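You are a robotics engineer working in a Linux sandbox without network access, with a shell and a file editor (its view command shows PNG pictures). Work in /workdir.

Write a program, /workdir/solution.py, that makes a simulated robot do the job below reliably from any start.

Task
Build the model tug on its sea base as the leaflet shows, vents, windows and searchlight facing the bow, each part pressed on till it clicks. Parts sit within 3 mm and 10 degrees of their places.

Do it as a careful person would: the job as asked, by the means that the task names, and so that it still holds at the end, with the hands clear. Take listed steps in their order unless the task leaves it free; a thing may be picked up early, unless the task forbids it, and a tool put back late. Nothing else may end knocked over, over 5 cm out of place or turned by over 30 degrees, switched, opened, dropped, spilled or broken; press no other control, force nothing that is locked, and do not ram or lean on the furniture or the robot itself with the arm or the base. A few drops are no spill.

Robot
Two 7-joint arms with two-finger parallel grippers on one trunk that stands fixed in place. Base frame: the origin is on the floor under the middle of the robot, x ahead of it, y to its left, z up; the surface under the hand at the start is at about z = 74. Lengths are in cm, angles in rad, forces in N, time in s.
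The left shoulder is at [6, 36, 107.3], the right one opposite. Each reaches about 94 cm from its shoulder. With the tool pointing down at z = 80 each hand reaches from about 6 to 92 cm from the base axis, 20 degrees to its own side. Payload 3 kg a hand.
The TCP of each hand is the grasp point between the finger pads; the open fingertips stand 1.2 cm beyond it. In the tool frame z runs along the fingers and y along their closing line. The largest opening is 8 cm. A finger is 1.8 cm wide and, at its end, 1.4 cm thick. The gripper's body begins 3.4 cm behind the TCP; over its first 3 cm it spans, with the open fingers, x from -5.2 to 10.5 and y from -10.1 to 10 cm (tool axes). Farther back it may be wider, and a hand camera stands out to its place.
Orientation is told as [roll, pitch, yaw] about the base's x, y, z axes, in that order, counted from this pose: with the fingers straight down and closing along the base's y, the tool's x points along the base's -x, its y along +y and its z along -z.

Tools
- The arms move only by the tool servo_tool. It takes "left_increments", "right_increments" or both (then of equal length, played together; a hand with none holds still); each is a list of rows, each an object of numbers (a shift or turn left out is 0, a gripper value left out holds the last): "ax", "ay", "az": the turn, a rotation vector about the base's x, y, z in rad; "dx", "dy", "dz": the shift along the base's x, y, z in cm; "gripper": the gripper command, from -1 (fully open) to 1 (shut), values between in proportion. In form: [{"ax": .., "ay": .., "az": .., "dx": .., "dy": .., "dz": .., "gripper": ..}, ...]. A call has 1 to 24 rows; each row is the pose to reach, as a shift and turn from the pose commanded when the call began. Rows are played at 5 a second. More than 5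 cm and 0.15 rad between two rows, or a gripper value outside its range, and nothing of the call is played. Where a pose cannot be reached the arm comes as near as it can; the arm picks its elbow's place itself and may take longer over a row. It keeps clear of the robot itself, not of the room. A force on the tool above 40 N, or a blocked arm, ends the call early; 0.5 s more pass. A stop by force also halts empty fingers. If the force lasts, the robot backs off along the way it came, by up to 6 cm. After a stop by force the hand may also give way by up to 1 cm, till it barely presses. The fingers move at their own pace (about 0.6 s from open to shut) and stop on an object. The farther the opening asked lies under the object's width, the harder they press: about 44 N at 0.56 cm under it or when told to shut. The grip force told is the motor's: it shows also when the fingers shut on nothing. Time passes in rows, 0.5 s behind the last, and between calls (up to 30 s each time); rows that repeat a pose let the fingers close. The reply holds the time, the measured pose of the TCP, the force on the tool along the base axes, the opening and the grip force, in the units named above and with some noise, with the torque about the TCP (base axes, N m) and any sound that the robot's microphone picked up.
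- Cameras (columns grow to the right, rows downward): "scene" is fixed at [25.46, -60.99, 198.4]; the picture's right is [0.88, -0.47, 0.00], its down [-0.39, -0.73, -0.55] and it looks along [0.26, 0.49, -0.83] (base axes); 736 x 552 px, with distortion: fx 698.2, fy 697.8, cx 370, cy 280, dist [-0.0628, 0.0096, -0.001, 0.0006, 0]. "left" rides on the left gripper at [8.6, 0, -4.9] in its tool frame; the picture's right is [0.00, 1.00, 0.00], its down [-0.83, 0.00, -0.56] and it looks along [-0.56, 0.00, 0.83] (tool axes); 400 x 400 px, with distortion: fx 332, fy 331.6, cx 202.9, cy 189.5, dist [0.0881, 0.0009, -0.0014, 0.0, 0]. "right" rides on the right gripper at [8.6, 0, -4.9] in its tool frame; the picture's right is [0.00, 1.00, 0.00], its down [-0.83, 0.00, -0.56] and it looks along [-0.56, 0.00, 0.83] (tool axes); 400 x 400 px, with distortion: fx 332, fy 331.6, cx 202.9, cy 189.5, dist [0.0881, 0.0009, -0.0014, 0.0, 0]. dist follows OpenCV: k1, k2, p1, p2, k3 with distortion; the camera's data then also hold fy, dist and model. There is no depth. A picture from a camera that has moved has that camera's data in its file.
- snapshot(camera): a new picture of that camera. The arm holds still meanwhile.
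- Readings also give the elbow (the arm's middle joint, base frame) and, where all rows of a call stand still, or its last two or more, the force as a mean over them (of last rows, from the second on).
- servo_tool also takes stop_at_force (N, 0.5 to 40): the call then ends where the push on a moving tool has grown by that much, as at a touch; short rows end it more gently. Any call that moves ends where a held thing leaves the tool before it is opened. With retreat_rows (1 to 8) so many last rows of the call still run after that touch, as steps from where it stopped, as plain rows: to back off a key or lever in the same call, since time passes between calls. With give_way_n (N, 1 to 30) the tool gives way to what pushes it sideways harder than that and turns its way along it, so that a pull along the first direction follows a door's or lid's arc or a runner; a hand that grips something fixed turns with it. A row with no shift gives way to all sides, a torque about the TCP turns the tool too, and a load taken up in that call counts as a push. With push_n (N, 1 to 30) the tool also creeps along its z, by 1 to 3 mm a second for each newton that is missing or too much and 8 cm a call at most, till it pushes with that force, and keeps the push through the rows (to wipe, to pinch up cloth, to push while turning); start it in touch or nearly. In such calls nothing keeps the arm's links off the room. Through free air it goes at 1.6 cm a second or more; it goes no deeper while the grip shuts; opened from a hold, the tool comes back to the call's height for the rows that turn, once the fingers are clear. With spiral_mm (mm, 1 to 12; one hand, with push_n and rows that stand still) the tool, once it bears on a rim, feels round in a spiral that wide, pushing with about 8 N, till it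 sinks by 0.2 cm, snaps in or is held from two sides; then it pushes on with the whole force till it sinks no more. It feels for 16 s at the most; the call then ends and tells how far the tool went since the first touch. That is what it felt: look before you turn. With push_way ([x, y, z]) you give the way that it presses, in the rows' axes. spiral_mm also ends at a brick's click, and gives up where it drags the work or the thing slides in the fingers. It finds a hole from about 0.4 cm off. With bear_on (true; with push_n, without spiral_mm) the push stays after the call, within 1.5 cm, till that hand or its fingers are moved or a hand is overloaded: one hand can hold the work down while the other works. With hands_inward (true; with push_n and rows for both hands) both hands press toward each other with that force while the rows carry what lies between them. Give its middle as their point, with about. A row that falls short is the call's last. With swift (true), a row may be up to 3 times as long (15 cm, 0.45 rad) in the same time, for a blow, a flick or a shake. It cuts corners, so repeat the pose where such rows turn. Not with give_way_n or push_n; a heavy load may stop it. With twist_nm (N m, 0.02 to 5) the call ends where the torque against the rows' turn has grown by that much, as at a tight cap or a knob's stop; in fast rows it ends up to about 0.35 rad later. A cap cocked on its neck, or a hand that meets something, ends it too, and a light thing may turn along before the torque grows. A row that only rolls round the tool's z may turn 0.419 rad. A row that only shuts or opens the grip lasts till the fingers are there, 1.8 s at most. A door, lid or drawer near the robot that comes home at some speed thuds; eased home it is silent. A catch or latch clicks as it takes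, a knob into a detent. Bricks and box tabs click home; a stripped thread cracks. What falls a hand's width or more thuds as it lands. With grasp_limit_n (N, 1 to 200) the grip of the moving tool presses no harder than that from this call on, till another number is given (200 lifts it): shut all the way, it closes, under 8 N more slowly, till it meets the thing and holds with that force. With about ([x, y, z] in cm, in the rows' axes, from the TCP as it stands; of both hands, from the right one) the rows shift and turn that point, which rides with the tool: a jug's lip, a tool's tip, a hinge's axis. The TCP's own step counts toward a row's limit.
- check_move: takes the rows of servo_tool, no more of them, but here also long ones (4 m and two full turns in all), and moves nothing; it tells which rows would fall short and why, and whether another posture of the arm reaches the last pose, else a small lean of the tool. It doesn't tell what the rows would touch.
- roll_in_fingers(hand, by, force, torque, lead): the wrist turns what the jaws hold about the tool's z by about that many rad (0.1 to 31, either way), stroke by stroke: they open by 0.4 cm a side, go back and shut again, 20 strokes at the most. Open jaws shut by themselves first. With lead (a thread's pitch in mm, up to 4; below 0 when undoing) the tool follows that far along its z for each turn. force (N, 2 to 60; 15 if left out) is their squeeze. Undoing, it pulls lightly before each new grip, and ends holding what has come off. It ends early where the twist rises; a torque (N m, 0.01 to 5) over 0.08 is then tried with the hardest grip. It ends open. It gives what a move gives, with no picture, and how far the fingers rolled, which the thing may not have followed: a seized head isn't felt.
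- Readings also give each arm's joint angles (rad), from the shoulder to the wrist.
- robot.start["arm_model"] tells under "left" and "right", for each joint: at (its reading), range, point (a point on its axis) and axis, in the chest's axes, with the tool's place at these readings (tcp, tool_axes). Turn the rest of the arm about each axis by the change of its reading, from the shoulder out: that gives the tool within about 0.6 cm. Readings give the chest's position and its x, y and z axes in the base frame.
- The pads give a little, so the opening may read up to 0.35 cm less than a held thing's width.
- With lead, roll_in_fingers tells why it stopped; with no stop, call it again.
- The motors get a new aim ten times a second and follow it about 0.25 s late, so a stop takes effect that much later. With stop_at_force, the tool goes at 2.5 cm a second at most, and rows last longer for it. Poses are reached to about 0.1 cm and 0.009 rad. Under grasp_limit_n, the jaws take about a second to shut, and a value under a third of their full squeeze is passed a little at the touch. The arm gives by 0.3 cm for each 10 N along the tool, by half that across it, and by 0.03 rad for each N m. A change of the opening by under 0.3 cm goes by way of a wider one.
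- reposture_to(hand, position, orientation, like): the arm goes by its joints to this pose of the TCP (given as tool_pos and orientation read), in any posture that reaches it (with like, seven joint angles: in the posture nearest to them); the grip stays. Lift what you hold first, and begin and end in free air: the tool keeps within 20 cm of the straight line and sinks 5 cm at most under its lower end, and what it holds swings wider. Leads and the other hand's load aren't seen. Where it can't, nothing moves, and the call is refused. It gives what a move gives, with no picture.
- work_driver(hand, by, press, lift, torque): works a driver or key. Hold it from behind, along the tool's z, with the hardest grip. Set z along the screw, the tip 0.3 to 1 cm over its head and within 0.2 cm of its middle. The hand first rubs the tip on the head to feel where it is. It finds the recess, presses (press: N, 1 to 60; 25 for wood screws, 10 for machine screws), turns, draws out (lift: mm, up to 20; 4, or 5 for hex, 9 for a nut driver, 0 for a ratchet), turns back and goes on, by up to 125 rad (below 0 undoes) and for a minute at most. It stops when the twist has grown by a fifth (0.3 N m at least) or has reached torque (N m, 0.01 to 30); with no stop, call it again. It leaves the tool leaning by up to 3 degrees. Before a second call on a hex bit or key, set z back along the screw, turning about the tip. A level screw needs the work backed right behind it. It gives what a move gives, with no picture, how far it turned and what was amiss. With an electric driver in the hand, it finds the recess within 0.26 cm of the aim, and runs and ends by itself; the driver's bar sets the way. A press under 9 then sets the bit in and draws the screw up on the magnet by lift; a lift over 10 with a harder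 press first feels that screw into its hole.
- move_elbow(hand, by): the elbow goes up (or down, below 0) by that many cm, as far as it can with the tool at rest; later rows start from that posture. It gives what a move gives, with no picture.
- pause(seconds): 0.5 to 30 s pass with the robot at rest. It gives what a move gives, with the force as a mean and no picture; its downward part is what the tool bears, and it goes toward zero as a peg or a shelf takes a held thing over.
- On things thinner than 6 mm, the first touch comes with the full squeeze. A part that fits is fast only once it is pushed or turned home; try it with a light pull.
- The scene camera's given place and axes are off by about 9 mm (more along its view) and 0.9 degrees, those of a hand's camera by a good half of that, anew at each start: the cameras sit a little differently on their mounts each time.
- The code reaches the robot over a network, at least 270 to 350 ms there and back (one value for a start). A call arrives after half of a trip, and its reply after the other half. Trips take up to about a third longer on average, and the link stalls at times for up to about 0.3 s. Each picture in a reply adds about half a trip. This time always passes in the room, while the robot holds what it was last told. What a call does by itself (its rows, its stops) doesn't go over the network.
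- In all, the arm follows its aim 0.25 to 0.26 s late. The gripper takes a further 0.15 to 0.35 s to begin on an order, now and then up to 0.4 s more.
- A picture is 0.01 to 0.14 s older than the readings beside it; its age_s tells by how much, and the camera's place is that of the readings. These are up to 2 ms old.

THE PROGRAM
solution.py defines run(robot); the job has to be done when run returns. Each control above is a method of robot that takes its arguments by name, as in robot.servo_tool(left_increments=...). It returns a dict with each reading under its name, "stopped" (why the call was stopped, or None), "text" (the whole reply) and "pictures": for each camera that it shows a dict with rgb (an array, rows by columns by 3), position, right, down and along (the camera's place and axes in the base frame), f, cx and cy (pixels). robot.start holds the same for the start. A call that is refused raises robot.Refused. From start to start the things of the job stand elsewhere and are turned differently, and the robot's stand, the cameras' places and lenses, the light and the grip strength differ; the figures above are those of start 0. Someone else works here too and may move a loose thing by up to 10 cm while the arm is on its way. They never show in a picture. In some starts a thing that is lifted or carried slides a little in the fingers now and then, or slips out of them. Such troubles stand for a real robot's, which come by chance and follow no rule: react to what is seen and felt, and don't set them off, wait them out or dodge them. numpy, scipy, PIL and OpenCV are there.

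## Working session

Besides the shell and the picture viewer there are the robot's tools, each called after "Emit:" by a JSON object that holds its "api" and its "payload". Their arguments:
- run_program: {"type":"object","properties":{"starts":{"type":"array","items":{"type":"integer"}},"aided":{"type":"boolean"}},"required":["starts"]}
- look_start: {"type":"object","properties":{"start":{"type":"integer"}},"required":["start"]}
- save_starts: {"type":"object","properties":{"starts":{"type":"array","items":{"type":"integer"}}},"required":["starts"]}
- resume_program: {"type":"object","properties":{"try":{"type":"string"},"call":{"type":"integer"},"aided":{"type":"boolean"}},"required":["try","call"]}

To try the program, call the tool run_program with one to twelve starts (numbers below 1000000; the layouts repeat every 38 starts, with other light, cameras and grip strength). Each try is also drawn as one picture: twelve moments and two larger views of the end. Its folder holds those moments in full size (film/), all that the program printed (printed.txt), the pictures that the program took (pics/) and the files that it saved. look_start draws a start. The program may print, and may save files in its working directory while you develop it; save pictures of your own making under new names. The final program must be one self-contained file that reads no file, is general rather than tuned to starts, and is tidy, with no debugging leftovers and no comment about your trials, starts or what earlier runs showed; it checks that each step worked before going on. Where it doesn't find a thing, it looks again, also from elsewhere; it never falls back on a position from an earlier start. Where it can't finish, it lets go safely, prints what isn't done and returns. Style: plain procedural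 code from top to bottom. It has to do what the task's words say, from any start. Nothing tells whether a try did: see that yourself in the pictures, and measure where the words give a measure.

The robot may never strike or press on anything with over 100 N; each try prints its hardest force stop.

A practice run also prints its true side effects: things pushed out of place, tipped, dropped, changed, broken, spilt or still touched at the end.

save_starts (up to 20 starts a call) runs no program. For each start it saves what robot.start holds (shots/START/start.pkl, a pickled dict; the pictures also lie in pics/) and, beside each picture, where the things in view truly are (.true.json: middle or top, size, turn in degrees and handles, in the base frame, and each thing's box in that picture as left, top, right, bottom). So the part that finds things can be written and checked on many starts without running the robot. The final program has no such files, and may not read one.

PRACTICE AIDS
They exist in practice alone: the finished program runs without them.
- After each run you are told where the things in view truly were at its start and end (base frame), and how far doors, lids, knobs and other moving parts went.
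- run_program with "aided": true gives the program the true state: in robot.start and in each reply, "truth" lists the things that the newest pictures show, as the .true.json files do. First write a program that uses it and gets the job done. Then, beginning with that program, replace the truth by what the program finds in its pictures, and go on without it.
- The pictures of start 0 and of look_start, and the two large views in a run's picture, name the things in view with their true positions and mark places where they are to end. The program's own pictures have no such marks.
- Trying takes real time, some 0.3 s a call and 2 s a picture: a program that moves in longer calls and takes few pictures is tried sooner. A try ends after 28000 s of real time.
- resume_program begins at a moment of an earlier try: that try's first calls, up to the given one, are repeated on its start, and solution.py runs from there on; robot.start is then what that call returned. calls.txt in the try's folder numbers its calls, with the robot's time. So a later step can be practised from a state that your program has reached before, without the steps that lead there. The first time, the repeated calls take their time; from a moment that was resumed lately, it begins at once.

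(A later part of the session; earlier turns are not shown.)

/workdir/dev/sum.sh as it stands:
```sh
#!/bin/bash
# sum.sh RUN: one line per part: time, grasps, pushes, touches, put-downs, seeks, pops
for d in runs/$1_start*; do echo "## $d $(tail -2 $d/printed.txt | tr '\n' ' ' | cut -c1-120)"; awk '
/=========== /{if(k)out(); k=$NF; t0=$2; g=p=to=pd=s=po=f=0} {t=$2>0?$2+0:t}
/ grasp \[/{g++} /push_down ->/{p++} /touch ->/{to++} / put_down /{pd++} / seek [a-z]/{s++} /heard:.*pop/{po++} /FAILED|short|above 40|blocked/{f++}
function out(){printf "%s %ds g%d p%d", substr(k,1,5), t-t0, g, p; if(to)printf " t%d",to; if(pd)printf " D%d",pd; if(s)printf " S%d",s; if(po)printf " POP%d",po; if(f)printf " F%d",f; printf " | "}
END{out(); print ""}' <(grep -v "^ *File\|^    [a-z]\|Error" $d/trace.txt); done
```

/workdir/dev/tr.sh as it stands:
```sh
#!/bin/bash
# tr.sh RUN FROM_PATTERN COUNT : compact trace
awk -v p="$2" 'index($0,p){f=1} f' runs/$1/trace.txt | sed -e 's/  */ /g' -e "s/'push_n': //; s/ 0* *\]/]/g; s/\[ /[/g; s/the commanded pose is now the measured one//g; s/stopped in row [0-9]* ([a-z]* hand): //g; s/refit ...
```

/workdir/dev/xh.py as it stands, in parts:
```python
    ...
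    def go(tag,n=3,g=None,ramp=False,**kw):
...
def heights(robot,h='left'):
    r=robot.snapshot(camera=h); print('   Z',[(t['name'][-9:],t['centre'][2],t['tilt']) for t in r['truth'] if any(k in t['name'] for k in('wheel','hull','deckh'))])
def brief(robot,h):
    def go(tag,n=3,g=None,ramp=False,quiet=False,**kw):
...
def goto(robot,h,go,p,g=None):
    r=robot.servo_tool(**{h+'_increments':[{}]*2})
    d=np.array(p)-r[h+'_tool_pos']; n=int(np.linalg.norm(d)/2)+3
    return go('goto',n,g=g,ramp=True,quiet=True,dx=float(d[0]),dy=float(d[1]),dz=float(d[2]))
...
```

Emit:
{"api": "run_program", "payload": {"starts": [1,2,3,5,6,7,11,16], "aided": true}}

```text
start 1: the program ran to its end; ended at 1013 s after 394 calls; force stops 0; side effects: none; picture: runs/029_start1/film.png
truly, at the start (base frame, cm): model sea base middle [49.2, -11.6, 75.6], turned -89.0 degrees; model hull middle [77.0, -5.6, 76.0], turned -93.0 degrees; deckhouse middle [49.4, 15.5, 75.5], turned -42.0 degrees; wheelhouse middle [70.0, -5.1, 75.5], turned -87.0 degrees; wheelhouse roof middle [63.7, 5.7, 75.1], turned 79.0 degrees; cowl vent middle [71.9, -41.6, 75.9], turned 99.0 degrees; cowl vent middle [60.7, -23.2, 75.9], turned 66.0 degrees; model smokestack middle [61.6, -39.0, 76.9], turned -169.0 degrees; lifeboat middle [79.3, -31.9, 74.6], turned -75.0 degrees; model winch middle [75.6, -24.8, 75.0], turned -165.0 degrees; model mast middle [61.9, -10.7, 78.8], turned -45.0 degrees; model buoy middle [64.0, 26.7, 75.9], turned -98.0 degrees; pointer knob middle [56.2, -50.0, 75.0], turned -55.0 degrees; small green-based valve middle [64.1, -49.1, 77.5], turned -110.0 degrees; black-based power valve middle [70.1, -49.1, 79.6], turned -125.0 degrees; pointer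 knob middle [56.2, -56.6, 75.0], turned -115.0 degrees
truly, at the end (base frame, cm): model sea base middle [49.1, -11.6, 75.6], turned -89.0 degrees; model hull middle [50.3, -11.6, 78.4], turned -89.0 degrees; deckhouse middle [50.3, -11.6, 81.0], turned -89.0 degrees; wheelhouse middle [50.4, -16.6, 83.2], turned -89.0 degrees; wheelhouse roof middle [50.4, -16.6, 85.4], turned -89.0 degrees; cowl vent middle [51.3, -9.3, 83.6], turned -93.0 degrees; cowl vent middle [49.2, -9.4, 83.6], turned -89.0 degrees; model smokestack middle [50.3, -12.6, 84.6], turned 1.0 degrees; lifeboat middle [50.2, -6.5, 82.3], turned 91.0 degrees; model winch middle [50.1, -1.8, 80.5], turned 90.0 degrees; model mast middle [50.4, -20.7, 84.3], turned -88.0 degrees; model buoy middle [44.9, -20.8, 78.3], turned -90.0 degrees; pointer knob middle [56.2, -50.0, 75.0], turned -55.0 degrees; baffle ring middle [59.0, 41.0, 74.8], turned -90.0 degrees; pointer knob middle [56.2, -56.6, 75.0], turned -115.0 degrees; small green-based valve middle [64.1, -49.1, 77.5], turned -110.0 degrees
heard 11 snap 0 pop

start 2: the program ran to its end; ended at 953 s after 367 calls; force stops 0; side effects: none; picture: runs/029_start2/film.png
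truly, at the start (base frame, cm): model sea base middle [62.2, -2.0, 75.6], turned -90.0 degrees; model hull middle [76.3, 4.1, 76.0], turned -79.0 degrees; deckhouse middle [62.9, 26.2, 75.5], turned -101.0 degrees; wheelhouse middle [51.2, 28.4, 75.5], turned 118.0 degrees; wheelhouse roof middle [47.1, -7.0, 75.1], turned -138.0 degrees; cowl vent middle [68.3, -35.3, 75.9], turned 99.0 degrees; cowl vent middle [52.2, -13.1, 75.9], turned -91.0 degrees; model smokestack middle [77.8, -22.9, 76.9], turned 17.0 degrees; lifeboat middle [73.5, -35.5, 74.6], turned 173.0 degrees; model winch middle [75.8, -13.2, 75.0], turned -25.0 degrees; model mast middle [47.2, -36.8, 78.8], turned -73.0 degrees; model buoy middle [81.5, 27.8, 75.9], turned 0.0 degrees; small green-based valve middle [64.1, -44.1, 77.5], turned -110.0 degrees; black-based power valve middle [70.1, -44.1, 79.6], turned -125.0 degrees; red speaker capsule middle [48.8, 45.0, 74.8], turned -90.0 degrees; pointer knob middle [56.2, -45.0, 75.0], turned -55.0 degrees
truly, at the end (base frame, cm): model sea base middle [62.2, -2.0, 75.6], turned -90.0 degrees; model hull middle [63.4, -2.0, 78.4], turned -90.0 degrees; deckhouse middle [63.4, -2.0, 81.0], turned -90.0 degrees; wheelhouse middle [63.4, -7.0, 83.2], turned -90.0 degrees; wheelhouse roof middle [63.4, -7.0, 85.4], turned -90.0 degrees; cowl vent middle [62.3, 0.2, 83.6], turned -91.0 degrees; cowl vent middle [64.4, 0.2, 83.6], turned -89.0 degrees; model smokestack middle [63.4, -3.0, 84.6], turned 91.0 degrees; lifeboat middle [63.4, 3.1, 82.3], turned 90.0 degrees; model winch middle [63.4, 7.8, 80.5], turned 90.0 degrees; model mast middle [63.4, -11.1, 84.3], turned -89.0 degrees; model buoy middle [57.9, -11.1, 78.3], turned -1.0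 degrees; red speaker capsule middle [48.8, 45.0, 74.8], turned -90.0 degrees; radio module middle [48.5, 53.5, 74.6], turned -110.0 degrees; pointer knob middle [56.2, -45.0, 75.0], turned -55.0 degrees; pointer knob middle [56.2, -51.6, 75.0], turned -115.0 degrees
heard 12 snap 1 pop

start 3: the program ran to its end; ended at 155 s after 54 calls; force stops 0; side effects: none; picture: runs/029_start3/film.png
truly, at the start (base frame, cm): model sea base middle [66.9, -9.1, 75.6], turned -87.0 degrees; model hull middle [80.1, -14.1, 76.0], turned -90.0 degrees; deckhouse middle [84.7, 21.4, 75.5], turned -45.0 degrees; wheelhouse middle [53.8, 24.2, 75.5], turned 48.0 degrees; wheelhouse roof middle [53.0, -12.5, 75.1], turned 105.0 degrees; cowl vent middle [50.4, -5.0, 75.9], turned 163.0 degrees; cowl vent middle [54.2, -18.8, 75.9], turned 87.0 degrees; model smokestack middle [50.8, -36.0, 76.9], turned -127.0 degrees; lifeboat middle [88.8, -39.1, 74.6], turned -172.0 degrees; model winch middle [69.1, -40.9, 75.0], turned -77.0 degrees; model mast middle [59.6, -42.4, 78.8], turned -38.0 degrees; model buoy middle [77.9, 7.1, 75.9], turned -93.0 degrees; baffle ring middle [64.0, 36.0, 74.8], turned -90.0 degrees; red speaker capsule middle [53.8, 35.0, 74.8], turned -90.0 degrees; small green-based valve middle [69.1, -54.1, 77.5], turned -110.0 degrees; pointer knob middle [61.2, -55.0, 75.0], turned -55.0 degrees
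truly, at the end (base frame, cm): model sea base middle [66.9, -9.1, 75.6], turned -87.0 degrees; model hull middle [80.1, -14.1, 76.0], turned -90.0 degrees; deckhouse middle [84.7, 21.4, 75.5], turned -45.0 degrees; wheelhouse middle [53.8, 24.2, 75.5], turned 48.0 degrees; wheelhouse roof middle [53.0, -12.5, 75.1], turned 105.0 degrees; cowl vent middle [50.4, -5.0, 75.9], turned 163.0 degrees; cowl vent middle [54.2, -18.8, 75.9], turned 87.0 degrees; model smokestack middle [50.8, -36.0, 76.9], turned -127.0 degrees; lifeboat middle [88.8, -39.1, 74.6], turned -172.0 degrees; model winch middle [69.1, -40.9, 75.0], turned -77.0 degrees; model mast middle [59.6, -42.4, 78.8], turned -38.0 degrees; model buoy middle [77.9, 7.1, 75.9], turned -93.0 degrees; red speaker capsule middle [53.8, 35.0, 74.8], turned -90.0 degrees; pointer knob middle [61.2, -55.0, 75.0], turned -55.0 degrees; small green-based valve middle [69.1, -54.1, 77.5], turned -110.0 degrees; bare headphone frame middle [70.1, 55.0, 75.3], turned -90.0 degrees
Not done: hull, deckhouse, port vent, starboard vent, lifeboat, smokestack, wheelhouse, roof, mast, winch, buoy
heard 0 snap 0 pop

start 5: the program ran to its end; ended at 918 s after 339 calls; force stops 0; side effects: none; picture: runs/029_start5/film.png
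truly, at the start (base frame, cm): model sea base middle [55.3, 3.5, 75.6], turned 5.0 degrees; model hull middle [78.5, 4.1, 76.0], turned 98.0 degrees; deckhouse middle [81.2, 34.1, 75.5], turned -70.0 degrees; wheelhouse middle [55.1, 28.4, 75.5], turned 78.0 degrees; wheelhouse roof middle [67.4, 28.2, 75.1], turned 117.0 degrees; cowl vent middle [74.8, -24.9, 75.9], turned -32.0 degrees; cowl vent middle [66.3, -10.0, 75.9], turned -69.0 degrees; model smokestack middle [64.3, -16.8, 76.9], turned -9.0 degrees; lifeboat middle [66.6, 17.6, 74.6], turned 100.0 degrees; model winch middle [81.4, -21.3, 75.0], turned -145.0 degrees; model mast middle [86.3, -24.7, 78.8], turned 152.0 degrees; model buoy middle [73.9, 29.4, 75.9], turned 130.0 degrees; pointer knob middle [61.2, -35.0, 75.0], turned -55.0 degrees; small green-based valve middle [69.1, -34.1, 77.5], turned -110.0 degrees; pointer knob middle [61.2, -41.6, 75.0], turned -115.0 degrees; black-based power valve middle [75.1, -34.1, 79.6], turned -125.0 degrees
truly, at the end (base frame, cm): model sea base middle [55.3, 3.5, 75.6], turned 5.0 degrees; model hull middle [55.2, 4.7, 78.4], turned 5.0 degrees; deckhouse middle [55.2, 4.7, 81.0], turned 5.0 degrees; wheelhouse middle [60.2, 5.1, 83.2], turned 6.0 degrees; wheelhouse roof middle [60.2, 5.1, 85.4], turned 5.0 degrees; cowl vent middle [52.9, 5.5, 83.6], turned 3.0 degrees; cowl vent middle [53.1, 3.4, 83.6], turned 7.0 degrees; model smokestack middle [56.2, 4.8, 84.6], turned 5.0 degrees; lifeboat middle [50.1, 4.2, 82.3], turned 6.0 degrees; model winch middle [45.5, 3.8, 80.5], turned -175.0 degrees; model mast middle [64.3, 5.5, 84.3], turned -176.0 degrees; model buoy middle [64.9, 0.1, 78.3], turned -83.0 degrees; pointer knob middle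 [61.2, -41.6, 75.0], turned -115.0 degrees; pilot lens middle [61.2, -47.8, 75.1], turned 90.0 degrees; pointer knob middle [61.2, -35.0, 75.0], turned -55.0 degrees; small green-based valve middle [69.1, -46.9, 77.5], turned -85.0 degrees
heard 11 snap 0 pop

start 6: the program ran to its end; ended at 1442 s after 538 calls; force stops 0; side effects: none; picture: runs/029_start6/film.png
truly, at the start (base frame, cm): model sea base middle [49.5, 3.8, 75.6], turned 147.0 degrees; model hull middle [74.8, 9.9, 76.0], turned -92.0 degrees; deckhouse middle [61.3, 30.4, 75.5], turned -173.0 degrees; wheelhouse middle [65.2, 23.3, 75.5], turned 170.0 degrees; wheelhouse roof middle [47.0, 27.2, 75.1], turned -38.0 degrees; cowl vent middle [72.3, -30.4, 75.9], turned -55.0 degrees; cowl vent middle [62.6, -17.7, 75.9], turned 18.0 degrees; model smokestack middle [57.1, -17.4, 76.9], turned 119.0 degrees; lifeboat middle [45.6, -24.1, 74.6], turned -108.0 degrees; model winch middle [77.0, -12.4, 75.0], turned -176.0 degrees; model mast middle [60.7, -22.8, 78.8], turned -133.0 degrees; model buoy middle [82.1, 29.1, 75.9], turned 98.0 degrees; black-based power valve middle [70.1, -39.1, 79.6], turned -125.0 degrees; small green-based valve middle [64.1, -39.1, 77.5], turned -110.0 degrees; black-based power valve middle [76.5, -39.1, 79.6], turned -65.0 degrees; pointer knob middle [56.2, -40.0, 75.0], turned -55.0 degrees
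truly, at the end (base frame, cm): model sea base middle [49.5, 3.8, 75.6], turned 147.0 degrees; model hull middle [48.8, 2.8, 78.4], turned 147.0 degrees; deckhouse middle [48.8, 2.8, 81.0], turned 147.0 degrees; wheelhouse middle [44.7, 5.6, 83.2], turned 145.0 degrees; wheelhouse roof middle [44.7, 5.6, 85.4], turned 145.0 degrees; cowl vent middle [51.2, 2.5, 83.6], turned 148.0 degrees; cowl vent middle [50.1, 0.7, 83.6], turned 147.0 degrees; model smokestack middle [48.0, 3.4, 84.6], turned 147.0 degrees; lifeboat middle [53.1, 0.0, 82.3], turned 147.0 degrees; model winch middle [57.0, -2.6, 80.5], turned -34.0 degrees; model mast middle [41.2, 7.8, 84.3], turned 148.0 degrees; model buoy middle [44.2, 12.5, 78.3], turned -34.0 degrees; pointer knob middle [56.2, -46.6, 75.0], turned -115.0 degrees; pointer knob middle [56.2, -40.0, 75.0], turned -55.0 degrees; pilot lens middle [56.2, -52.8, 75.1], turned 90.0 degrees; baffle ring middle [59.0, 51.0, 74.8], turned -90.0 degrees
Not done: a joint has not clicked.
heard 14 snap 4 pop

start 7: the program ran to its end; ended at 823 s after 319 calls; force stops 0; side effects: none; picture: runs/029_start7/film.png
truly, at the start (base frame, cm): model sea base middle [49.8, -0.6, 75.6], turned 171.0 degrees; model hull middle [76.2, -6.2, 76.0], turned -91.0 degrees; deckhouse middle [67.6, 28.7, 75.5], turned -113.0 degrees; wheelhouse middle [51.6, 33.2, 75.5], turned 104.0 degrees; wheelhouse roof middle [55.8, 16.3, 75.1], turned 121.0 degrees; cowl vent middle [59.3, -30.9, 75.9], turned -155.0 degrees; cowl vent middle [82.1, -11.9, 75.9], turned 87.0 degrees; model smokestack middle [45.6, -22.5, 76.9], turned -76.0 degrees; lifeboat middle [52.7, -13.7, 74.6], turned 26.0 degrees; model winch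 middle [69.3, -24.4, 75.0], turned -143.0 degrees; model mast middle [55.5, -26.1, 78.8], turned 0.0 degrees; model buoy middle [80.4, 14.2, 75.9], turned -162.0 degrees; small green-based valve middle [64.1, -39.1, 77.5], turned -110.0 degrees; pointer knob middle [56.2, -40.0, 75.0], turned -55.0 degrees; black-based power valve middle [70.1, -39.1, 79.6], turned -125.0 degrees; small green-based valve middle [64.1, -45.5, 77.5], turned -60.0 degrees
truly, at the end (base frame, cm): model sea base middle [49.8, -0.6, 75.6], turned 171.0 degrees; model hull middle [49.6, -1.8, 78.4], turned 171.0 degrees; deckhouse middle [49.6, -1.8, 81.0], turned 170.0 degrees; cowl vent middle [51.6, -3.2, 83.6], turned 171.0 degrees; cowl vent middle [51.9, -1.1, 83.6], turned 171.0 degrees; model smokestack middle [48.6, -1.6, 84.6], turned -100.0 degrees; lifeboat middle [54.6, -2.6, 82.3], turned 170.0 degrees; model winch middle [59.2, -3.4, 80.5], turned -10.0 degrees; model mast middle [40.6, -0.3, 84.3], turned -10.0 degrees; model buoy middle [41.4, 5.2, 78.3], turned 171.0 degrees; red speaker capsule middle [48.8, 50.0, 74.8], turned -90.0 degrees; pointer knob middle [56.2, -46.6, 75.0], turned -115.0 degrees; pointer knob middle [56.2, -40.0, 75.0], turned -55.0 degrees; radio module middle [48.5, 58.5, 74.6], turned -110.0 degrees; pilot lens middle [56.2, -52.8, 75.1], turned 90.0 degrees; baffle ring middle [59.0, 51.0, 74.8], turned -90.0 degrees
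heard 11 snap 0 pop

start 11: the program ran to its end; ended at 1106 s after 422 calls; force stops 0; side effects: none; picture: runs/029_start11/film.png
truly, at the start (base frame, cm): model sea base middle [62.2, 3.0, 75.6], turned -90.0 degrees; model hull middle [77.2, 3.5, 76.0], turned 92.0 degrees; deckhouse middle [72.7, 28.6, 75.5], turned -15.0 degrees; wheelhouse middle [47.2, 12.7, 75.5], turned -38.0 degrees; wheelhouse roof middle [49.6, 27.2, 75.1], turned 46.0 degrees; cowl vent middle [66.5, -33.2, 75.9], turned 147.0 degrees; cowl vent middle [48.6, 7.7, 75.9], turned 135.0 degrees; model smokestack middle [78.8, -13.3, 76.9], turned 119.0 degrees; lifeboat middle [49.5, -5.9, 74.6], turned -24.0 degrees; model winch middle [61.7, -18.3, 75.0], turned 103.0 degrees; model mast middle [57.4, -24.4, 78.8], turned 33.0 degrees; model buoy middle [56.6, 25.0, 75.9], turned -73.0 degrees; black-based power valve middle [70.1, -39.1, 79.6], turned -125.0 degrees; small green-based valve middle [64.1, -39.1, 77.5], turned -110.0 degrees; black-based power valve middle [76.5, -39.1, 79.6], turned -65.0 degrees; pointer knob middle [56.2, -40.0, 75.0], turned -55.0 degrees
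truly, at the end (base frame, cm): model sea base middle [62.1, 2.9, 75.6], turned -90.0 degrees; model hull middle [63.3, 3.0, 78.4], turned -90.0 degrees; deckhouse middle [63.3, 2.9, 81.0], turned -90.0 degrees; wheelhouse middle [63.3, -2.1, 83.2], turned -89.0 degrees; wheelhouse roof middle [63.3, -2.1, 85.4], turned -90.0 degrees; cowl vent middle [62.2, 5.1, 83.6], turned -83.0 degrees; model smokestack middle [63.3, 1.9, 84.6], turned -180.0 degrees; model mast middle [63.3, -6.1, 84.3], turned -90.0 degrees; model buoy middle [57.8, -6.3, 78.3], turned -2.0 degrees; red speaker capsule middle [48.8, 50.0, 74.8], turned -90.0 degrees; pointer knob middle [56.2, -46.6, 75.0], turned -115.0 degrees; radio module middle [48.5, 58.5, 74.6], turned -110.0 degrees; pointer knob middle [56.2, -40.0, 75.0], turned -55.0 degrees; pilot lens middle [56.2, -52.8, 75.1], turned 90.0 degrees; baffle ring middle [59.0, 51.0, 74.8], turned -90.0 degrees; small green-based valve middle [64.1, -45.5, 77.5], turned -60.0 degrees
heard 16 snap 5 pop

start 16: the program ran to its end; ended at 1791 s after 681 calls; force stops 0; side effects: none; picture: runs/029_start16/film.png
truly, at the start (base frame, cm): model sea base middle [62.3, 7.4, 75.6], turned -84.0 degrees; model hull middle [78.5, 7.7, 76.0], turned -87.0 degrees; deckhouse middle [78.2, 39.2, 75.5], turned 119.0 degrees; wheelhouse middle [77.7, 25.1, 75.5], turned -42.0 degrees; wheelhouse roof middle [56.7, 33.8, 75.1], turned 104.0 degrees; cowl vent middle [66.2, -18.8, 75.9], turned 155.0 degrees; cowl vent middle [68.6, -27.2, 75.9], turned -130.0 degrees; model smokestack middle [44.0, -13.0, 76.9], turned 71.0 degrees; lifeboat middle [54.8, -21.2, 74.6], turned -54.0 degrees; model winch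 middle [48.6, 11.7, 75.0], turned 64.0 degrees; model mast middle [58.8, -14.6, 78.8], turned 20.0 degrees; model buoy middle [68.2, 33.9, 75.9], turned -142.0 degrees; red speaker capsule middle [48.8, 55.0, 74.8], turned -90.0 degrees; baffle ring middle [59.0, 56.0, 74.8], turned -90.0 degrees; small green-based valve middle [64.1, -34.1, 77.5], turned -110.0 degrees; black-based power valve middle [70.1, -34.1, 79.6], turned -125.0 degrees
truly, at the end (base frame, cm): model sea base middle [62.2, 7.4, 75.6], turned -84.0 degrees; model hull middle [63.4, 7.5, 78.4], turned -84.0 degrees; deckhouse middle [63.4, 7.5, 81.0], turned -84.0 degrees; wheelhouse middle [63.9, 2.5, 83.2], turned -85.0 degrees; model smokestack middle [63.5, 6.5, 84.6], turned 95.0 degrees; model winch middle [62.4, 17.3, 80.5], turned 96.0 degrees; model mast middle [64.3, -1.5, 84.3], turned 96.0 degrees; model buoy middle [58.9, -2.2, 78.3], turned 5.0 degrees; red speaker capsule middle [48.8, 55.0, 74.8], turned -90.0 degrees; pointer knob middle [56.2, -41.6, 75.0], turned -115.0 degrees; pilot lens middle [56.2, -47.8, 75.1], turned 90.0 degrees; pointer knob middle [56.2, -35.0, 75.0], turned -55.0 degrees; radio module middle [48.5, 63.5, 74.6], turned -110.0 degrees; small green-based valve middle [64.1, -46.9, 77.5], turned -85.0 degrees; small green-based valve middle [64.1, -40.5, 77.5], turned -60.0 degrees; baffle ring middle [59.0, 56.0, 74.8], turned -90.0 degrees
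Not done: a joint has not clicked.
heard 13 snap 3 pop
```

```bash
cd /workdir && dev/sum.sh 029; grep -n "pop" runs/029_start{2,6,11,16}/trace.txt | sed -e 's/  */ /g' | cut -c10-170
```

```text
## runs/029_start1 heard 11 snap 0 pop 
hull 54s g1 p1 | deckh 55s g1 p1 | vent 82s g2 p3 t1 F1 | vent 44s g1 p1 | lifeb 204s g2 p2 D1 S1 | smoke 82s g1 p1 | wheel 41s g1 p1 | roof 104s g2 p2 t1 D1 | mast 47s g1 p1 | winch 50s g1 p1 | buoy 77s g1 p1 | 
## runs/029_start11 heard 16 snap 5 pop 
hull 158s g2 p3 D1 | deckh 59s g1 p2 | vent 44s g1 p1 | vent 188s g2 p3 t2 D1 POP3 F30 | lifeb 94s g1 p4 t3 POP1 | smoke 82s g1 p1 | wheel 83s g1 p3 t2 POP1 | roof 57s g1 p1 t1 | mast 46s g1 p1 | winch 46s g1 p1 | buoy 71s g1 p1 | 
## runs/029_start16 Not done: a joint has not clicked. heard 13 snap 3 pop 
hull 162s g2 p1 S1 | deckh 150s g2 p4 t2 D1 POP1 | vent 63s g1 p3 | vent 161s g1 p10 t3 POP1 | lifeb 113s g2 p3 S1 | smoke 90s g1 p1 | wheel 53s g1 p1 | roof 333s g2 p15 t14 D1 POP1 F1 | mast 67s g1 p3 | winch 46s g1 p1 | buoy 384s g1 p21 t20 F2 | 
## runs/029_start2 heard 12 snap 1 pop 
hull 56s g1 p1 | deckh 42s g1 p1 | vent 44s g1 p1 | vent 139s g2 p5 t3 D1 POP1 | lifeb 77s g2 p2 D1 | smoke 79s g1 p1 | wheel 95s g2 p2 D1 | roof 53s g1 p1 t1 | mast 41s g1 p1 | winch 88s g2 p2 D1 | buoy 66s g1 p1 | 
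## runs/029_start3 Not done: hull, deckhouse, port vent, starboard vent, lifeboat, smokestack, wheelhouse, roof, mast, winch, buoy heard 0 
hull 6s g0 p0 F6 | 
## runs/029_start5 heard 11 snap 0 pop 
hull 59s g1 p1 | deckh 47s g1 p1 | vent 47s g1 p1 | vent 77s g1 p5 | lifeb 95s g2 p1 S1 | smoke 91s g1 p1 | wheel 45s g1 p1 | roof 55s g1 p1 t1 | mast 51s g1 p1 | winch 36s g1 p1 | buoy 142s g2 p2 D1 | 
## runs/029_start6 Not done: a joint has not clicked. heard 14 snap 4 pop 
hull 68s g1 p1 | deckh 47s g1 p1 | vent 66s g1 p2 t1 POP1 | vent 98s g2 p2 D1 | lifeb 42s g1 p1 | smoke 89s g1 p1 | wheel 44s g1 p1 | roof 306s g1 p14 t14 POP1 | mast 45s g1 p1 | winch 43s g1 p1 | buoy 425s g1 p21 t20 POP1 | 
## runs/029_start7 heard 11 snap 0 pop 
hull 52s g1 p1 | deckh 52s g1 p1 | vent 49s g1 p1 | vent 129s g1 p1 S1 | lifeb 45s g1 p1 | smoke 78s g1 p1 | wheel 42s g1 p1 | roof 53s g1 p1 t1 | mast 42s g1 p1 | winch 39s g1 p1 | buoy 74s g1 p1 | 
start2/trace.txt:68:153 397 > servo r {} [62.48, 0.31, 83.45] F [0.5, -0.1, 3.8] w 2.35 ['heard: pop']
start6/trace.txt:49:120 324 > servo r {} [50.05, 0.72, 83.56] F [-0.3, -0.5, 2.7] w 2.37 ['heard: pop']
start6/trace.txt:116:249 680 > servo l {'push_n': 2} [44.54, 5.6, 86.49] F [-0.5, 0.4, 2.0] w 1.83 ['heard: snap, pop']
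start6/trace.txt:184:425 1143 > servo l {} [58.52, -3.63, 82.57] F [0.8, 0.5, 0.4] w 0.03 ['heard: pop, pop']
start11/trace.txt:90:183 490 > servo r {'stop_at_force': 5} [62.22, 5.09, 85.69] F [0.1, -0.3, 1.4] w 1.21 stopped in row 2 (right hand): the force on the tool c
start11/trace.txt:104:193 507 > servo r {'stop_at_force': 5} [62.47, 5.2, 85.91] F [0.1, 0.5, 1.7] w 1.21 stopped in row 2 (right hand): the force on the tool ch
start11/trace.txt:124:203 523 > servo r {'stop_at_force': 5} [62.37, 5.07, 85.8] F [-0.9, 1.0, -0.1] w 1.21 stopped in row 2 (right hand): the force on the tool 
start11/trace.txt:164:259 650 > servo r {} [63.43, 7.94, 82.89] F [0.2, 0.4, 0.2] w 2.62 ['heard: pop']
start11/trace.txt:195:322 830 > servo r {} [63.31, -2.22, 83.57] F [-0.3, 0.4, 0.9] w 4.55 ['heard: pop']
start16/trace.txt:52:150 440 > servo r {'push_n': 6} [63.43, 7.64, 80.95] F [-1.2, -0.5, 3.4] w 3.58 ['heard: snap, pop']
start16/trace.txt:90:234 642 > servo r {} [62.18, 9.65, 83.6] F [-1.9, -0.8, 1.3] w 2.38 ['heard: pop']
start16/trace.txt:161:393 1074 > servo r {'push_n': 2} [63.96, 2.47, 86.49] F [-0.7, 0.5, 2.0] w 1.82 ['heard: snap, pop']
```

```bash
cd /workdir && dev/tr.sh 029_start3 "calibrate" 50 170
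```

```text
 39 87 calibrate [66.88 -9.11 74.] y-86.5 t0.0 [(array([0.07, 0.17, -0.66]), array([0.15, 0.3 , -0.56])), (array([-0.08, 0.67, -0.55]), array([0.58, 0.61, 0.85]))]
 39 87 find_leaflet [88.39 -11.95 74.] y0.1 t0.0
 39 87 search hull 0.58[80. -14. 74.]t0 0.36[80. -16. 74.]t0 0.30[80. -11. 74.]t0
 39 87 search deckhouse 0.84[85. 21. 74.]t0 0.44[84. 23. 74.]t0 0.41[86. 20. 74.]t0
 39 87 search mast 0.59[60. -42. 74.]t0 0.06[87. 7. 74.]t0 0.06[87. 2. 74.]t0
 39 87 search smokestack 0.48[51. -36. 74.]t0
 39 87 search roof 0.74[53. -13. 74.]t0 0.17[52. 45. 74.]t0 0.09[50. -5. 74.]t0
 39 87 search wheelhouse 0.61[54. 24. 74.]t0 0.09[39. 27. 74.]t0 0.06[89. -40. 74.]t0
 39 87 search buoy 0.42[78. 7. 74.]t0 0.06[53. 36. 74.]t0 0.04[52. 34. 74.]t0
 39 87 search vent 0.73[50. -5. 74.]t0 0.67[54. -19. 74.]t0 0.25[79. 27. 74.]t0
 39 87 search vent 0.67[54. -19. 74.]t0 0.25[79. 27. 74.]t0 0.16[52. 26. 74.]t0
 39 87 search lifeboat 0.32[89. -39. 74.]t0
 39 87 search winch 0.57[69. -41. 74.]t0 0.07[53. 35. 74.]t0 0.06[82. 38. 74.]t0
 48 140 move short left [65.95 -16.27 105.] y6 l[-0. 1.] at [65.85 -16.15 100.41] y6 l[-0. 0.] q [0.72 1.12 -0.01 0.48 0.02 1.55 0.82]
 48 140 travel FAILED left [38. 44. 105.] y-52 l[0. 0.] at [65.85 -16.15 100.41] y6 l[-0. 0.]
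 48 140 calibrate_closely 0.85 [66.87 -9.1 74.] y-86.6 t0.0 | err [-0.07 0.01 0.05] y0.4 tilt 0 [(array([0.08, 0.18, -0.66]), array([0.18, 0.28, -0.52])), (array([-0.07, 
 48 140 fit_part =========== hull
 49 143 move short left [65.85 -16.15 105.] y6 l[-0. 0.] at [65.73 -15.98 101.2] y6 l[-0. 0.] q [0.72 1.09 -0.02 0.51 0.02 1.55 0.81]
 49 143 travel FAILED left [38. 44. 105.] y-52 l[0. 0.] at [65.73 -15.98 101.2] y6 l[-0. 0.]
 49 143 boat False #[] share 0.0 [66.87 -9.1 74.] y-86.6 t0.0 | err [-0.07 0.01 0.05] y0.4 tilt 0
 50 144 move short left [65.73 -15.98 105.] y6 l[-0. 0.] at [65.62 -15.97 102.] y6 l[-0. 0.] q [0.72 1.08 -0.03 0.5 0.03 1.56 0.81]
 50 144 travel FAILED left [38. 44. 105.] y-52 l[0. 0.] at [65.62 -15.97 102.] y6 l[-0. 0.]
 51 146 move short left [65.62 -15.97 105.] y6 l[-0. 0.] at [65.44 -15.72 103.84] y6 l[-0. -0.] q [0.72 1.11 -0.03 0.41 0.03 1.62 0.81]
 51 146 travel FAILED left [38. 44. 105.] y-52 l[0. 0.] at [65.44 -15.72 103.84] y6 l[-0. -0.]
 51 146 find_boat False 0.0 [66.87 -9.1 74.] y-86.6 t0.0
 51 146 fit_part False
```

```bash
cd /workdir && dev/tr.sh 029_start6 "== roof" 14 170; dev/tr.sh 029_start16 "== roof" 24 170 | tail -9; grep -A3 "^24[6-9] \|^25[01] " runs/029_start6/calls.txt | cut -c1-150 | head -8;  cat dev/xh.py > solution.py && cat >> solution.py <<'EOF'
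def run(robot):
    h='left'; go=brief(robot,h)
    go('open',4,g=1-5.2/4); heights(robot)
    r,_=go('lower',14,ramp=True,dz=-2.4,stop_at_force=3)
    r,_=go('shut',4,g=1,grasp_limit_n=15); print(r['left_gripper_width'],r['left_gripper_force']); heights(robot)
    for f in (3,5):
        r,hd=go('push%g'%f,10,push_n=f,give_way_n=1)
        if hd: break
    r,_=go('hard',4,g=1,grasp_limit_n=200); print(r['left_gripper_width'],r['left_gripper_force'])
    for f in (3,5):
        r,hd=go('push%g'%f,10,push_n=f,give_way_n=1)
        if hd: break
    robot.snapshot(camera='left')
EOF
```

```text
225 617 fit_part =========== roof
225 617 grasp [46.96 27.18 74.] y-36.1 t0.0 left cost 0.5 w3.92 [46.96 27.18 75.55] y-36 l[6. 9.]
229 625 recheck True #53 share 0.65 cert 0.78 [46.98 27.21 74.] y-38.0 t0.0 | err [-0.02 0.01 0.02] y-0.0 tilt 0
233 634 held #54 share 0.94 w3.91 [-0.36 0.05 1.52] | err [-0.01 0.01 -0.06] y-0.1 tilt 0
234 637 press_on to [44.7 5.59 85.76] y-213 l[-6. -9.]
239 650 held #55 share [0.82, 0.73, 0.48] w3.93 [-0.37 0.05 1.54] | err [-0.07 0.04 -0.05] y-0.0 tilt 0
239 650 boat True #[55] share 0.74 [49.43 3.82 74.] y146.6 t0.0 | err [-0.04 0.05 0.05] y-0.4 tilt 0
241 658 press_on True
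243 662 fit_part True
249 680 > servo l {2} [44.54, 5.6, 86.49] F [-0.5, 0.4, 2.0] w 1.83 ['heard: snap, pop']
249 680 push_down 2 z86.49 [44.54 5.6] F[-0.5, 0.4, 2.0] open 1
250 682 touch roof 0.17 open 1
257 702 push_down 6 z82.89 [52.94 -0.01] F[-0.9, -1.4, 4.5] open 1
258 704 touch deckhouse 0.09 open 1
384 1052 > servo r {'stop_at_force': 3} [63.76, 2.64, 86.58] F [-0.2, 0.7, 0.0] w 3.92 the force on the tool changed by as much as was asked; the commanded pose now lies 
384 1052 move short right [63.79 2.66 86.34] y96 l[-3. -0.] at [63.76 2.64 86.58] y96 l[-3. 0.] q [0.19 0.78 0.5 1.56 -0.47 0.95 -0.81]
387 1060 press_on True
389 1064 fit_part True
393 1074 > servo r {2} [63.96, 2.47, 86.49] F [-0.7, 0.5, 2.0] w 1.82 ['heard: snap, pop']
393 1074 push_down 2 z86.49 [63.96 2.47] F[-0.7, 0.5, 2.0] open 1
394 1076 touch roof 0.17 open 1
401 1098 push_down 6 z82.85 [62.88 13.29] F[-1.1, -1.0, 6.0] open 1
402 1100 touch deckhouse 0.05 open 1
246 672.4 s servo_tool
247 674.2 s servo_tool
248 677.1 s servo_tool
249 679.9 s servo_tool
250 682.0 s servo_tool
251 684.1 s servo_tool
252 689.8 s servo_tool
253 691.4 s servo_tool
```

Emit:
{"api": "resume_program", "payload": {"try": "020_start0", "call": 229, "aided": true}}

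```text
start 0: the program ran to its end; ended at 631 s after 10 calls; force stops 0; side effects: wj tug bridge is still touched; picture: runs/030_start0/film.png
truly, at the start (base frame, cm): model sea base middle [59.3, 6.7, 75.6], turned -13.0 degrees; model hull middle [82.4, 12.9, 76.0], turned -93.0 degrees; deckhouse middle [70.9, 30.2, 75.5], turned -115.0 degrees; wheelhouse middle [52.8, 26.0, 75.5], turned 103.0 degrees; wheelhouse roof middle [58.8, 38.4, 75.1], turned -99.0 degrees; cowl vent middle [83.3, -20.6, 75.9], turned 55.0 degrees; cowl vent middle [42.4, -17.0, 75.9], turned -164.0 degrees; model smokestack middle [88.4, -25.1, 76.9], turned -112.0 degrees; lifeboat middle [75.5, -17.0, 74.6], turned -104.0 degrees; model winch middle [66.3, -15.8, 75.0], turned 32.0 degrees; model mast middle [71.3, -10.1, 78.8], turned -147.0 degrees; model buoy middle [90.8, 40.2, 75.9], turned -47.0 degrees; pointer knob middle [61.2, -35.0, 75.0], turned -55.0 degrees; small green-based valve middle [69.1, -34.1, 77.5], turned -110.0 degrees; pointer knob middle [61.2, -41.6, 75.0], turned -115.0 degrees; small green-based valve middle [69.1, -40.5, 77.5], turned -60.0 degrees
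truly, at the end (base frame, cm): model sea base middle [59.3, 6.7, 75.6], turned -13.0 degrees; model hull middle [59.6, 7.9, 78.4], turned -13.0 degrees; deckhouse middle [59.6, 7.9, 81.0], turned -13.0 degrees; wheelhouse middle [64.5, 6.7, 83.2], turned -13.0 degrees; wheelhouse roof middle [64.5, 6.7, 85.4], turned -14.0 degrees; cowl vent middle [57.7, 9.4, 83.6], turned -10.0 degrees; cowl vent middle [57.2, 7.4, 83.6], turned -13.0 degrees; model smokestack middle [60.6, 7.7, 84.6], turned -103.0 degrees; lifeboat middle [54.6, 9.1, 82.3], turned 167.0 degrees; model winch middle [66.3, -15.8, 75.0], turned 32.0 degrees; model mast middle [71.3, -10.1, 78.8], turned -147.0 degrees; model buoy middle [90.8, 40.2, 75.9], turned -47.0 degrees; model leaflet middle [98.8, 8.3, 91.3], turned -90.0 degrees; pilot lens middle [61.2, -47.8, 75.1], turned 90.0 degrees; pointer knob middle [61.2, -41.6, 75.0], turned -115.0 degrees; pointer knob middle [61.2, -35.0, 75.0], turned -55.0 degrees
open z85.75 F[-0.1 0.4 -0.9] T[0.02 0.02 -0.04] 
   Z [('odel hull', 78.4, 0), ('deckhouse', 81.0, 0), ('heelhouse', 83.3, 0), ('ouse roof', 85.5, 0)]
lower z83.43 F[-0.2 -0.3 0.9] T[0.01 0.03 0.01] 
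shut z83.44 F[-0.9 -0.5 0.5] T[0.0 -0.01 0.01] 
3.38 13.2
   Z [('odel hull', 78.4, 0), ('deckhouse', 81.0, 0), ('heelhouse', 83.3, 1), ('ouse roof', 85.5, 1)]
push3 z83.33 F[-3.4 1.4 4.3] T[0.01 -0.08 0.04]  snap
hard z83.33 F[-1.2 0.1 4.7] T[-0.02 0.02 0.04] 
3.34 42.2
push3 z83.33 F[-0.7 -0.7 3.3] T[-0.01 0.01 -0.01] 
push5 z83.33 F[-1.4 -0.4 5.9] T[0.03 0.03 0.01]
```

```bash
cd /workdir && grep -B7 -A6 "heard: pop" runs/029_start2/trace.txt | sed -e 's/  */ /g' | cut -c1-150; echo; grep -m1 -B6 -A4 "heard: pop" runs/029_start6/trace.txt | sed -e 's/  */ /g' | cut -c1-150; echo; grep -B12 -A8 "^234 " runs/029_start16/trace.txt | sed -e 's/  */ /g' | cut -c1-150
```

```text
144 375 refit_held -> #41 share 0.53 w1.18 [ 0. -0.06 1.82] | err [ 0.11 0.12 -0.05] y1.1 tilt 1
145 378 press_on to [62.38 0.35 83.42] y0 l[-0. 0.]
149 386 refit_held -> #42 share [0.48, 0.52, 0.56] w1.18 [-0. -0.05 2.08] | err [ 0.23 0.02 -0.3 ] y0.7 tilt 1
149 386 refit_boat -> True #[42] share 0.66 [62.26 -1.9 74. ] y-89.9 t0.0 | err [0.02 0.11 0.05] y0.1 tilt 0
152 396 > servo r {'push_n': 3} [62.49, 0.27, 83.42] F [-1.4, -1.4, 3.0] w 1.18 ['heard: snap']
152 396 push_down -> 3 z83.42 [62.49 0.27] F[-1.4, -1.4, 3.0] open -1
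152 396 press_on -> True
153 397 > servo r {} [62.48, 0.31, 83.45] F [0.5, -0.1, 3.8] w 2.35 ['heard: pop']
154 400 fit_part -> True
159 412 push_down -> 3 z86.70 [62.4 0.13] F[-0.8, -0.5, 3.0] open 1
160 414 touch -> vent 0.1 open 1
165 429 push_down -> 6 z82.83 [63.39 3.93] F[0.8, 0.2, 6.8] open 1
166 431 touch -> deckhouse 0.03 open 1
171 443 > servo r {'push_n': 10} [63.43, 9.96, 80.64] F [0.0, 0.3, 9.6] w 0.0 ['heard: snap']

112 304 press_on to [50.18 0.7 83.51] y162 l[ 0. -0.]
116 314 refit_held -> #36 share [0.48, 0.33, 0.42] w1.2 [-0.1 -0.02 1.86] | err [-0.12 0.19 -0.06] y-0.4 tilt 2
116 314 refit_boat -> True #[36] share 0.66 [49.51 3.87 74. ] y146.7 t0.0 | err [0.04 0.1 0.05] y-0.3 tilt 0
119 322 > servo r {'push_n': 3} [50.04, 0.75, 83.55] F [-0.3, -0.8, 2.7] w 1.19 ['heard: snap']
119 322 push_down -> 3 z83.55 [50.04 0.75] F[-0.3, -0.8, 2.7] open -1
119 322 press_on -> True
120 324 > servo r {} [50.05, 0.72, 83.56] F [-0.3, -0.5, 2.7] w 2.37 ['heard: pop']
121 326 fit_part -> True
126 342 > servo r {'push_n': 3} [50.01, 0.92, 86.72] F [-0.3, -0.2, 3.0] w 0.02 ['heard: snap']
126 342 push_down -> 3 z86.72 [50.01 0.92] F[-0.3, -0.2, 3.0] open 0
127 344 touch -> vent 0.12 open 0

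202 564 press_on to [62.2 9.72 83.46] y-24 l[ -9. -20.]
206 572 refit_held -> #52 share [0.52, 0.29, 0.29] w1.21 [ 0.66 -0.1 1.78] | err [ 0.16 -0.16 -0.05] y3.8 tilt 2
206 572 refit_boat -> True #[52] share 0.74 [62.32 7.26 74. ] y-84.5 t0.0 | err [-0.02 -0.13 0.05] y-0.5 tilt 0
210 584 push_down -> 3 z84.00 [62.15 9.69] F[1.0, -0.1, 3.5] open 0
214 593 push_down -> 3 z84.01 [62.17 9.67] F[1.3, 0.2, 2.5] open 0
218 603 push_down -> 3 z84.00 [62.13 9.7 ] F[0.2, 0.6, 3.2] open 0
222 612 push_down -> 3 z84.17 [62.1 9.57] F[-0.6, 0.4, 3.0] open 0
226 622 push_down -> 3 z84.16 [62.2 9.84] F[1.0, 0.5, 3.2] open 0
231 634 push_down -> 3 z83.73 [62.2 9.66] F[0.0, -0.9, 3.2] open 0
233 640 > servo r {'push_n': 4.5} [62.24, 9.67, 83.56] F [-0.4, -1.3, 3.7] w 1.21 ['heard: snap']
233 640 push_down -> 4.5 z83.56 [62.24 9.67] F[-0.4, -1.3, 3.7] open -1
233 640 press_on -> True
234 642 > servo r {} [62.18, 9.65, 83.6] F [-1.9, -0.8, 1.3] w 2.38 ['heard: pop']
235 644 fit_part -> True
240 658 push_down -> 3 z86.71 [62.27 9.33] F[-1.0, -1.2, 2.7] open 1
241 660 touch -> vent 0.11 open 1
246 675 push_down -> 6 z82.85 [62.93 13.11] F[0.2, -1.2, 6.3] open 1
247 677 touch -> deckhouse 0.05 open 1
253 696 > servo l {'push_n': 10} [62.28, 19.28, 80.64] F [0.4, 0.9, 10.9] w 0.0 ['heard: snap']
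253 696 push_down -> 10 z80.64 [62.28 19.28] F[0.4, 0.9, 10.9] open 0
254 698 touch -> hull 0.04 open 0
```

```bash
cd /workdir && cat dev/xh.py > solution.py && cat >> solution.py <<'EOF'
def run(robot):
    h='right'; go=brief(robot,h)
    go('rest',4)
    for w in (1.0,1.35,1.7,2.05,2.4):
        r,_=go('open%g'%w,4,g=1-w/4); print('   ',r[h+'_tool_pos'],r[h+'_gripper_width'],r[h+'_gripper_force'])
    robot.snapshot(camera=h)
    for k in range(3): go('up',4,dz=0.08)
EOF
```

```text
(no output)
```

Emit:
{"api": "resume_program", "payload": {"try": "029_start6", "call": 119}}

```text
start 6: the program ran to its end; ended at 332 s after 10 calls; force stops 0; side effects: none; picture: runs/031_start6/film.png
truly, at the start (base frame, cm): model sea base middle [49.5, 3.8, 75.6], turned 147.0 degrees; model hull middle [74.8, 9.9, 76.0], turned -92.0 degrees; deckhouse middle [61.3, 30.4, 75.5], turned -173.0 degrees; wheelhouse middle [65.2, 23.3, 75.5], turned 170.0 degrees; wheelhouse roof middle [47.0, 27.2, 75.1], turned -38.0 degrees; cowl vent middle [72.3, -30.4, 75.9], turned -55.0 degrees; cowl vent middle [62.6, -17.7, 75.9], turned 18.0 degrees; model smokestack middle [57.1, -17.4, 76.9], turned 119.0 degrees; lifeboat middle [45.6, -24.1, 74.6], turned -108.0 degrees; model winch middle [77.0, -12.4, 75.0], turned -176.0 degrees; model mast middle [60.7, -22.8, 78.8], turned -133.0 degrees; model buoy middle [82.1, 29.1, 75.9], turned 98.0 degrees; black-based power valve middle [70.1, -39.1, 79.6], turned -125.0 degrees; small green-based valve middle [64.1, -39.1, 77.5], turned -110.0 degrees; black-based power valve middle [76.5, -39.1, 79.6], turned -65.0 degrees; pointer knob middle [56.2, -40.0, 75.0], turned -55.0 degrees
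truly, at the end (base frame, cm): model sea base middle [49.5, 3.8, 75.6], turned 146.0 degrees; model hull middle [48.8, 2.8, 78.4], turned 147.0 degrees; deckhouse middle [48.8, 2.8, 81.0], turned 146.0 degrees; wheelhouse middle [65.2, 23.3, 75.5], turned 170.0 degrees; wheelhouse roof middle [47.0, 27.2, 75.1], turned -38.0 degrees; cowl vent middle [52.4, 1.2, 82.3], turned 97.0 degrees; lifeboat middle [45.6, -24.1, 74.6], turned -108.0 degrees; model winch middle [77.0, -12.4, 75.0], turned -176.0 degrees; model buoy middle [82.1, 29.1, 75.9], turned 98.0 degrees; baffle ring middle [59.0, 51.0, 74.8], turned -90.0 degrees; pointer knob middle [56.2, -40.0, 75.0], turned -55.0 degrees; model leaflet middle [93.4, 3.0, 91.3], turned -90.0 degrees; small green-based valve middle [64.1, -39.1, 77.5], turned -110.0 degrees
rest z84.19 F[-0.3 0.3 3.6] T[-0.04 0.02 0.0] 
open1 z84.2 F[0.9 0.5 2.8] T[-0.03 0.01 -0.02] 
    [50.17, 0.84, 84.2] 1.21 12.9
open1.35 z84.12 F[-0.7 0.2 0.5] T[0.03 0.02 0.0] 
    [50.15, 0.86, 84.12] 1.31 0.4
open1.7 z84.13 F[0.0 0.0 -0.4] T[-0.01 -0.01 0.03] 
    [50.11, 0.83, 84.13] 1.73 0.0
open2.05 z84.13 F[0.2 0.4 0.8] T[0.01 0.0 -0.02] 
    [50.11, 0.83, 84.13] 2.02 0.1
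open2.4 z84.13 F[0.3 0.1 0.8] T[0.0 0.01 0.01] 
    [50.11, 0.83, 84.13] 2.45 0.1
up z84.28 F[-0.1 -1.3 0.1] T[0.01 0.01 -0.02] 
up z84.4 F[-0.2 0.3 -0.3] T[-0.01 -0.01 0.02] 
up z84.49 F[0.4 -0.3 0.8] T[-0.02 -0.02 0.04]
```

Emit:
{"api": "resume_program", "payload": {"try": "029_start2", "call": 152}}

```text
start 2: the program ran to its end; ended at 405 s after 10 calls; force stops 0; side effects: wj tug vent0 is still touched; picture: runs/032_start2/film.png
truly, at the start (base frame, cm): model sea base middle [62.2, -2.0, 75.6], turned -90.0 degrees; model hull middle [76.3, 4.1, 76.0], turned -79.0 degrees; deckhouse middle [62.9, 26.2, 75.5], turned -101.0 degrees; wheelhouse middle [51.2, 28.4, 75.5], turned 118.0 degrees; wheelhouse roof middle [47.1, -7.0, 75.1], turned -138.0 degrees; cowl vent middle [68.3, -35.3, 75.9], turned 99.0 degrees; cowl vent middle [52.2, -13.1, 75.9], turned -91.0 degrees; model smokestack middle [77.8, -22.9, 76.9], turned 17.0 degrees; lifeboat middle [73.5, -35.5, 74.6], turned 173.0 degrees; model winch middle [75.8, -13.2, 75.0], turned -25.0 degrees; model mast middle [47.2, -36.8, 78.8], turned -73.0 degrees; model buoy middle [81.5, 27.8, 75.9], turned 0.0 degrees; small green-based valve middle [64.1, -44.1, 77.5], turned -110.0 degrees; black-based power valve middle [70.1, -44.1, 79.6], turned -125.0 degrees; red speaker capsule middle [48.8, 45.0, 74.8], turned -90.0 degrees; pointer knob middle [56.2, -45.0, 75.0], turned -55.0 degrees
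truly, at the end (base frame, cm): model sea base middle [62.2, -2.0, 75.6], turned -90.0 degrees; model hull middle [63.4, -2.0, 78.4], turned -90.0 degrees; deckhouse middle [63.4, -2.0, 81.0], turned -90.0 degrees; wheelhouse middle [51.2, 28.4, 75.5], turned 118.0 degrees; wheelhouse roof middle [47.1, -7.0, 75.1], turned -138.0 degrees; cowl vent middle [62.4, 0.9, 84.1], turned -93.0 degrees; cowl vent middle [64.5, 0.2, 83.6], turned -89.0 degrees; model smokestack middle [77.8, -22.9, 76.9], turned 17.0 degrees; lifeboat middle [73.5, -35.5, 74.6], turned 173.0 degrees; model winch middle [75.8, -13.2, 75.0], turned -25.0 degrees; model mast middle [47.2, -36.8, 78.8], turned -73.0 degrees; model buoy middle [81.5, 27.8, 75.9], turned 0.0 degrees; model leaflet middle [93.4, -2.0, 91.3], turned -90.0 degrees; red speaker capsule middle [48.8, 45.0, 74.8], turned -90.0 degrees; baffle ring middle [59.0, 46.0, 74.8], turned -90.0 degrees; bare headphone frame middle [65.1, 65.0, 75.3], turned -90.0 degrees
rest z84.06 F[-1.1 -0.1 2.1] T[0.03 0.0 0.02] 
open1 z84.05 F[-0.6 -0.9 3.9] T[-0.03 -0.03 0.01] 
    [62.41, 0.39, 84.05] 1.22 11.5
open1.35 z84.05 F[-0.3 0.0 1.0] T[-0.04 -0.02 -0.01] 
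    [62.38, 0.4, 84.05] 1.41 0.1
open1.7 z84.06 F[-0.1 -0.2 -0.5] T[0.03 0.0 -0.04] 
    [62.38, 0.4, 84.06] 1.72 0.0
open2.05 z84.06 F[0.0 -0.3 -0.3] T[0.01 -0.02 0.02] 
    [62.38, 0.4, 84.06] 2.07 0.0
open2.4 z84.06 F[0.3 -0.2 -0.2] T[0.04 0.02 0.01] 
    [62.38, 0.4, 84.06] 2.37 0.2
up z83.97 F[-0.1 0.2 0.9] T[0.01 0.0 0.03] 
up z84.06 F[0.1 1.1 -0.8] T[-0.01 0.03 0.0] 
up z84.16 F[0.3 -0.5 -0.5] T[0.0 -0.01 0.01]
```

```bash
cd /workdir && cat dev/xh.py > solution.py && cat >> solution.py <<'EOF'
def run(robot):
    h='right'; go=brief(robot,h); p=np.array(robot.start[h+'_tool_pos'])
    x,y,z=(50.04,0.75,83.55) if p[0]<55 else (62.49,0.27,83.42)
    for dx,dy in ((0,0),(0,-.15),(.15,0),(-.15,0),(0,.15),(.15,-.15),(-.15,-.15)):
        go('up',4,dz=0.4,quiet=True); goto(robot,h,go,(x+dx,y+dy,z+1))
        for k in range(2): r,hd=go('push',10,push_n=3,give_way_n=1,quiet=True)
        if r[h+'_tool_pos'][2]<z+0.2: break
    print('on',r[h+'_tool_pos'])
    for limit,w in ((200,2.35),(200,2.35),(200,1.8),(200,1.8),(12,2.35),(12,2.35),(12,1.8),(12,1.8)):
        go('shut',4,g=1,grasp_limit_n=limit,quiet=True)
        r,hd=go('push',10,push_n=3,give_way_n=1,quiet=True)
        r,hd=go(f'{limit} open {w}',2,g=1-w/4)
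        r,hd=go('rest',2,quiet=True)
        if r[h+'_wrist_force'][2]>1.8: print('   still',go.last, r[h+'_gripper_width'])
EOF
```

```text
(no output)
```

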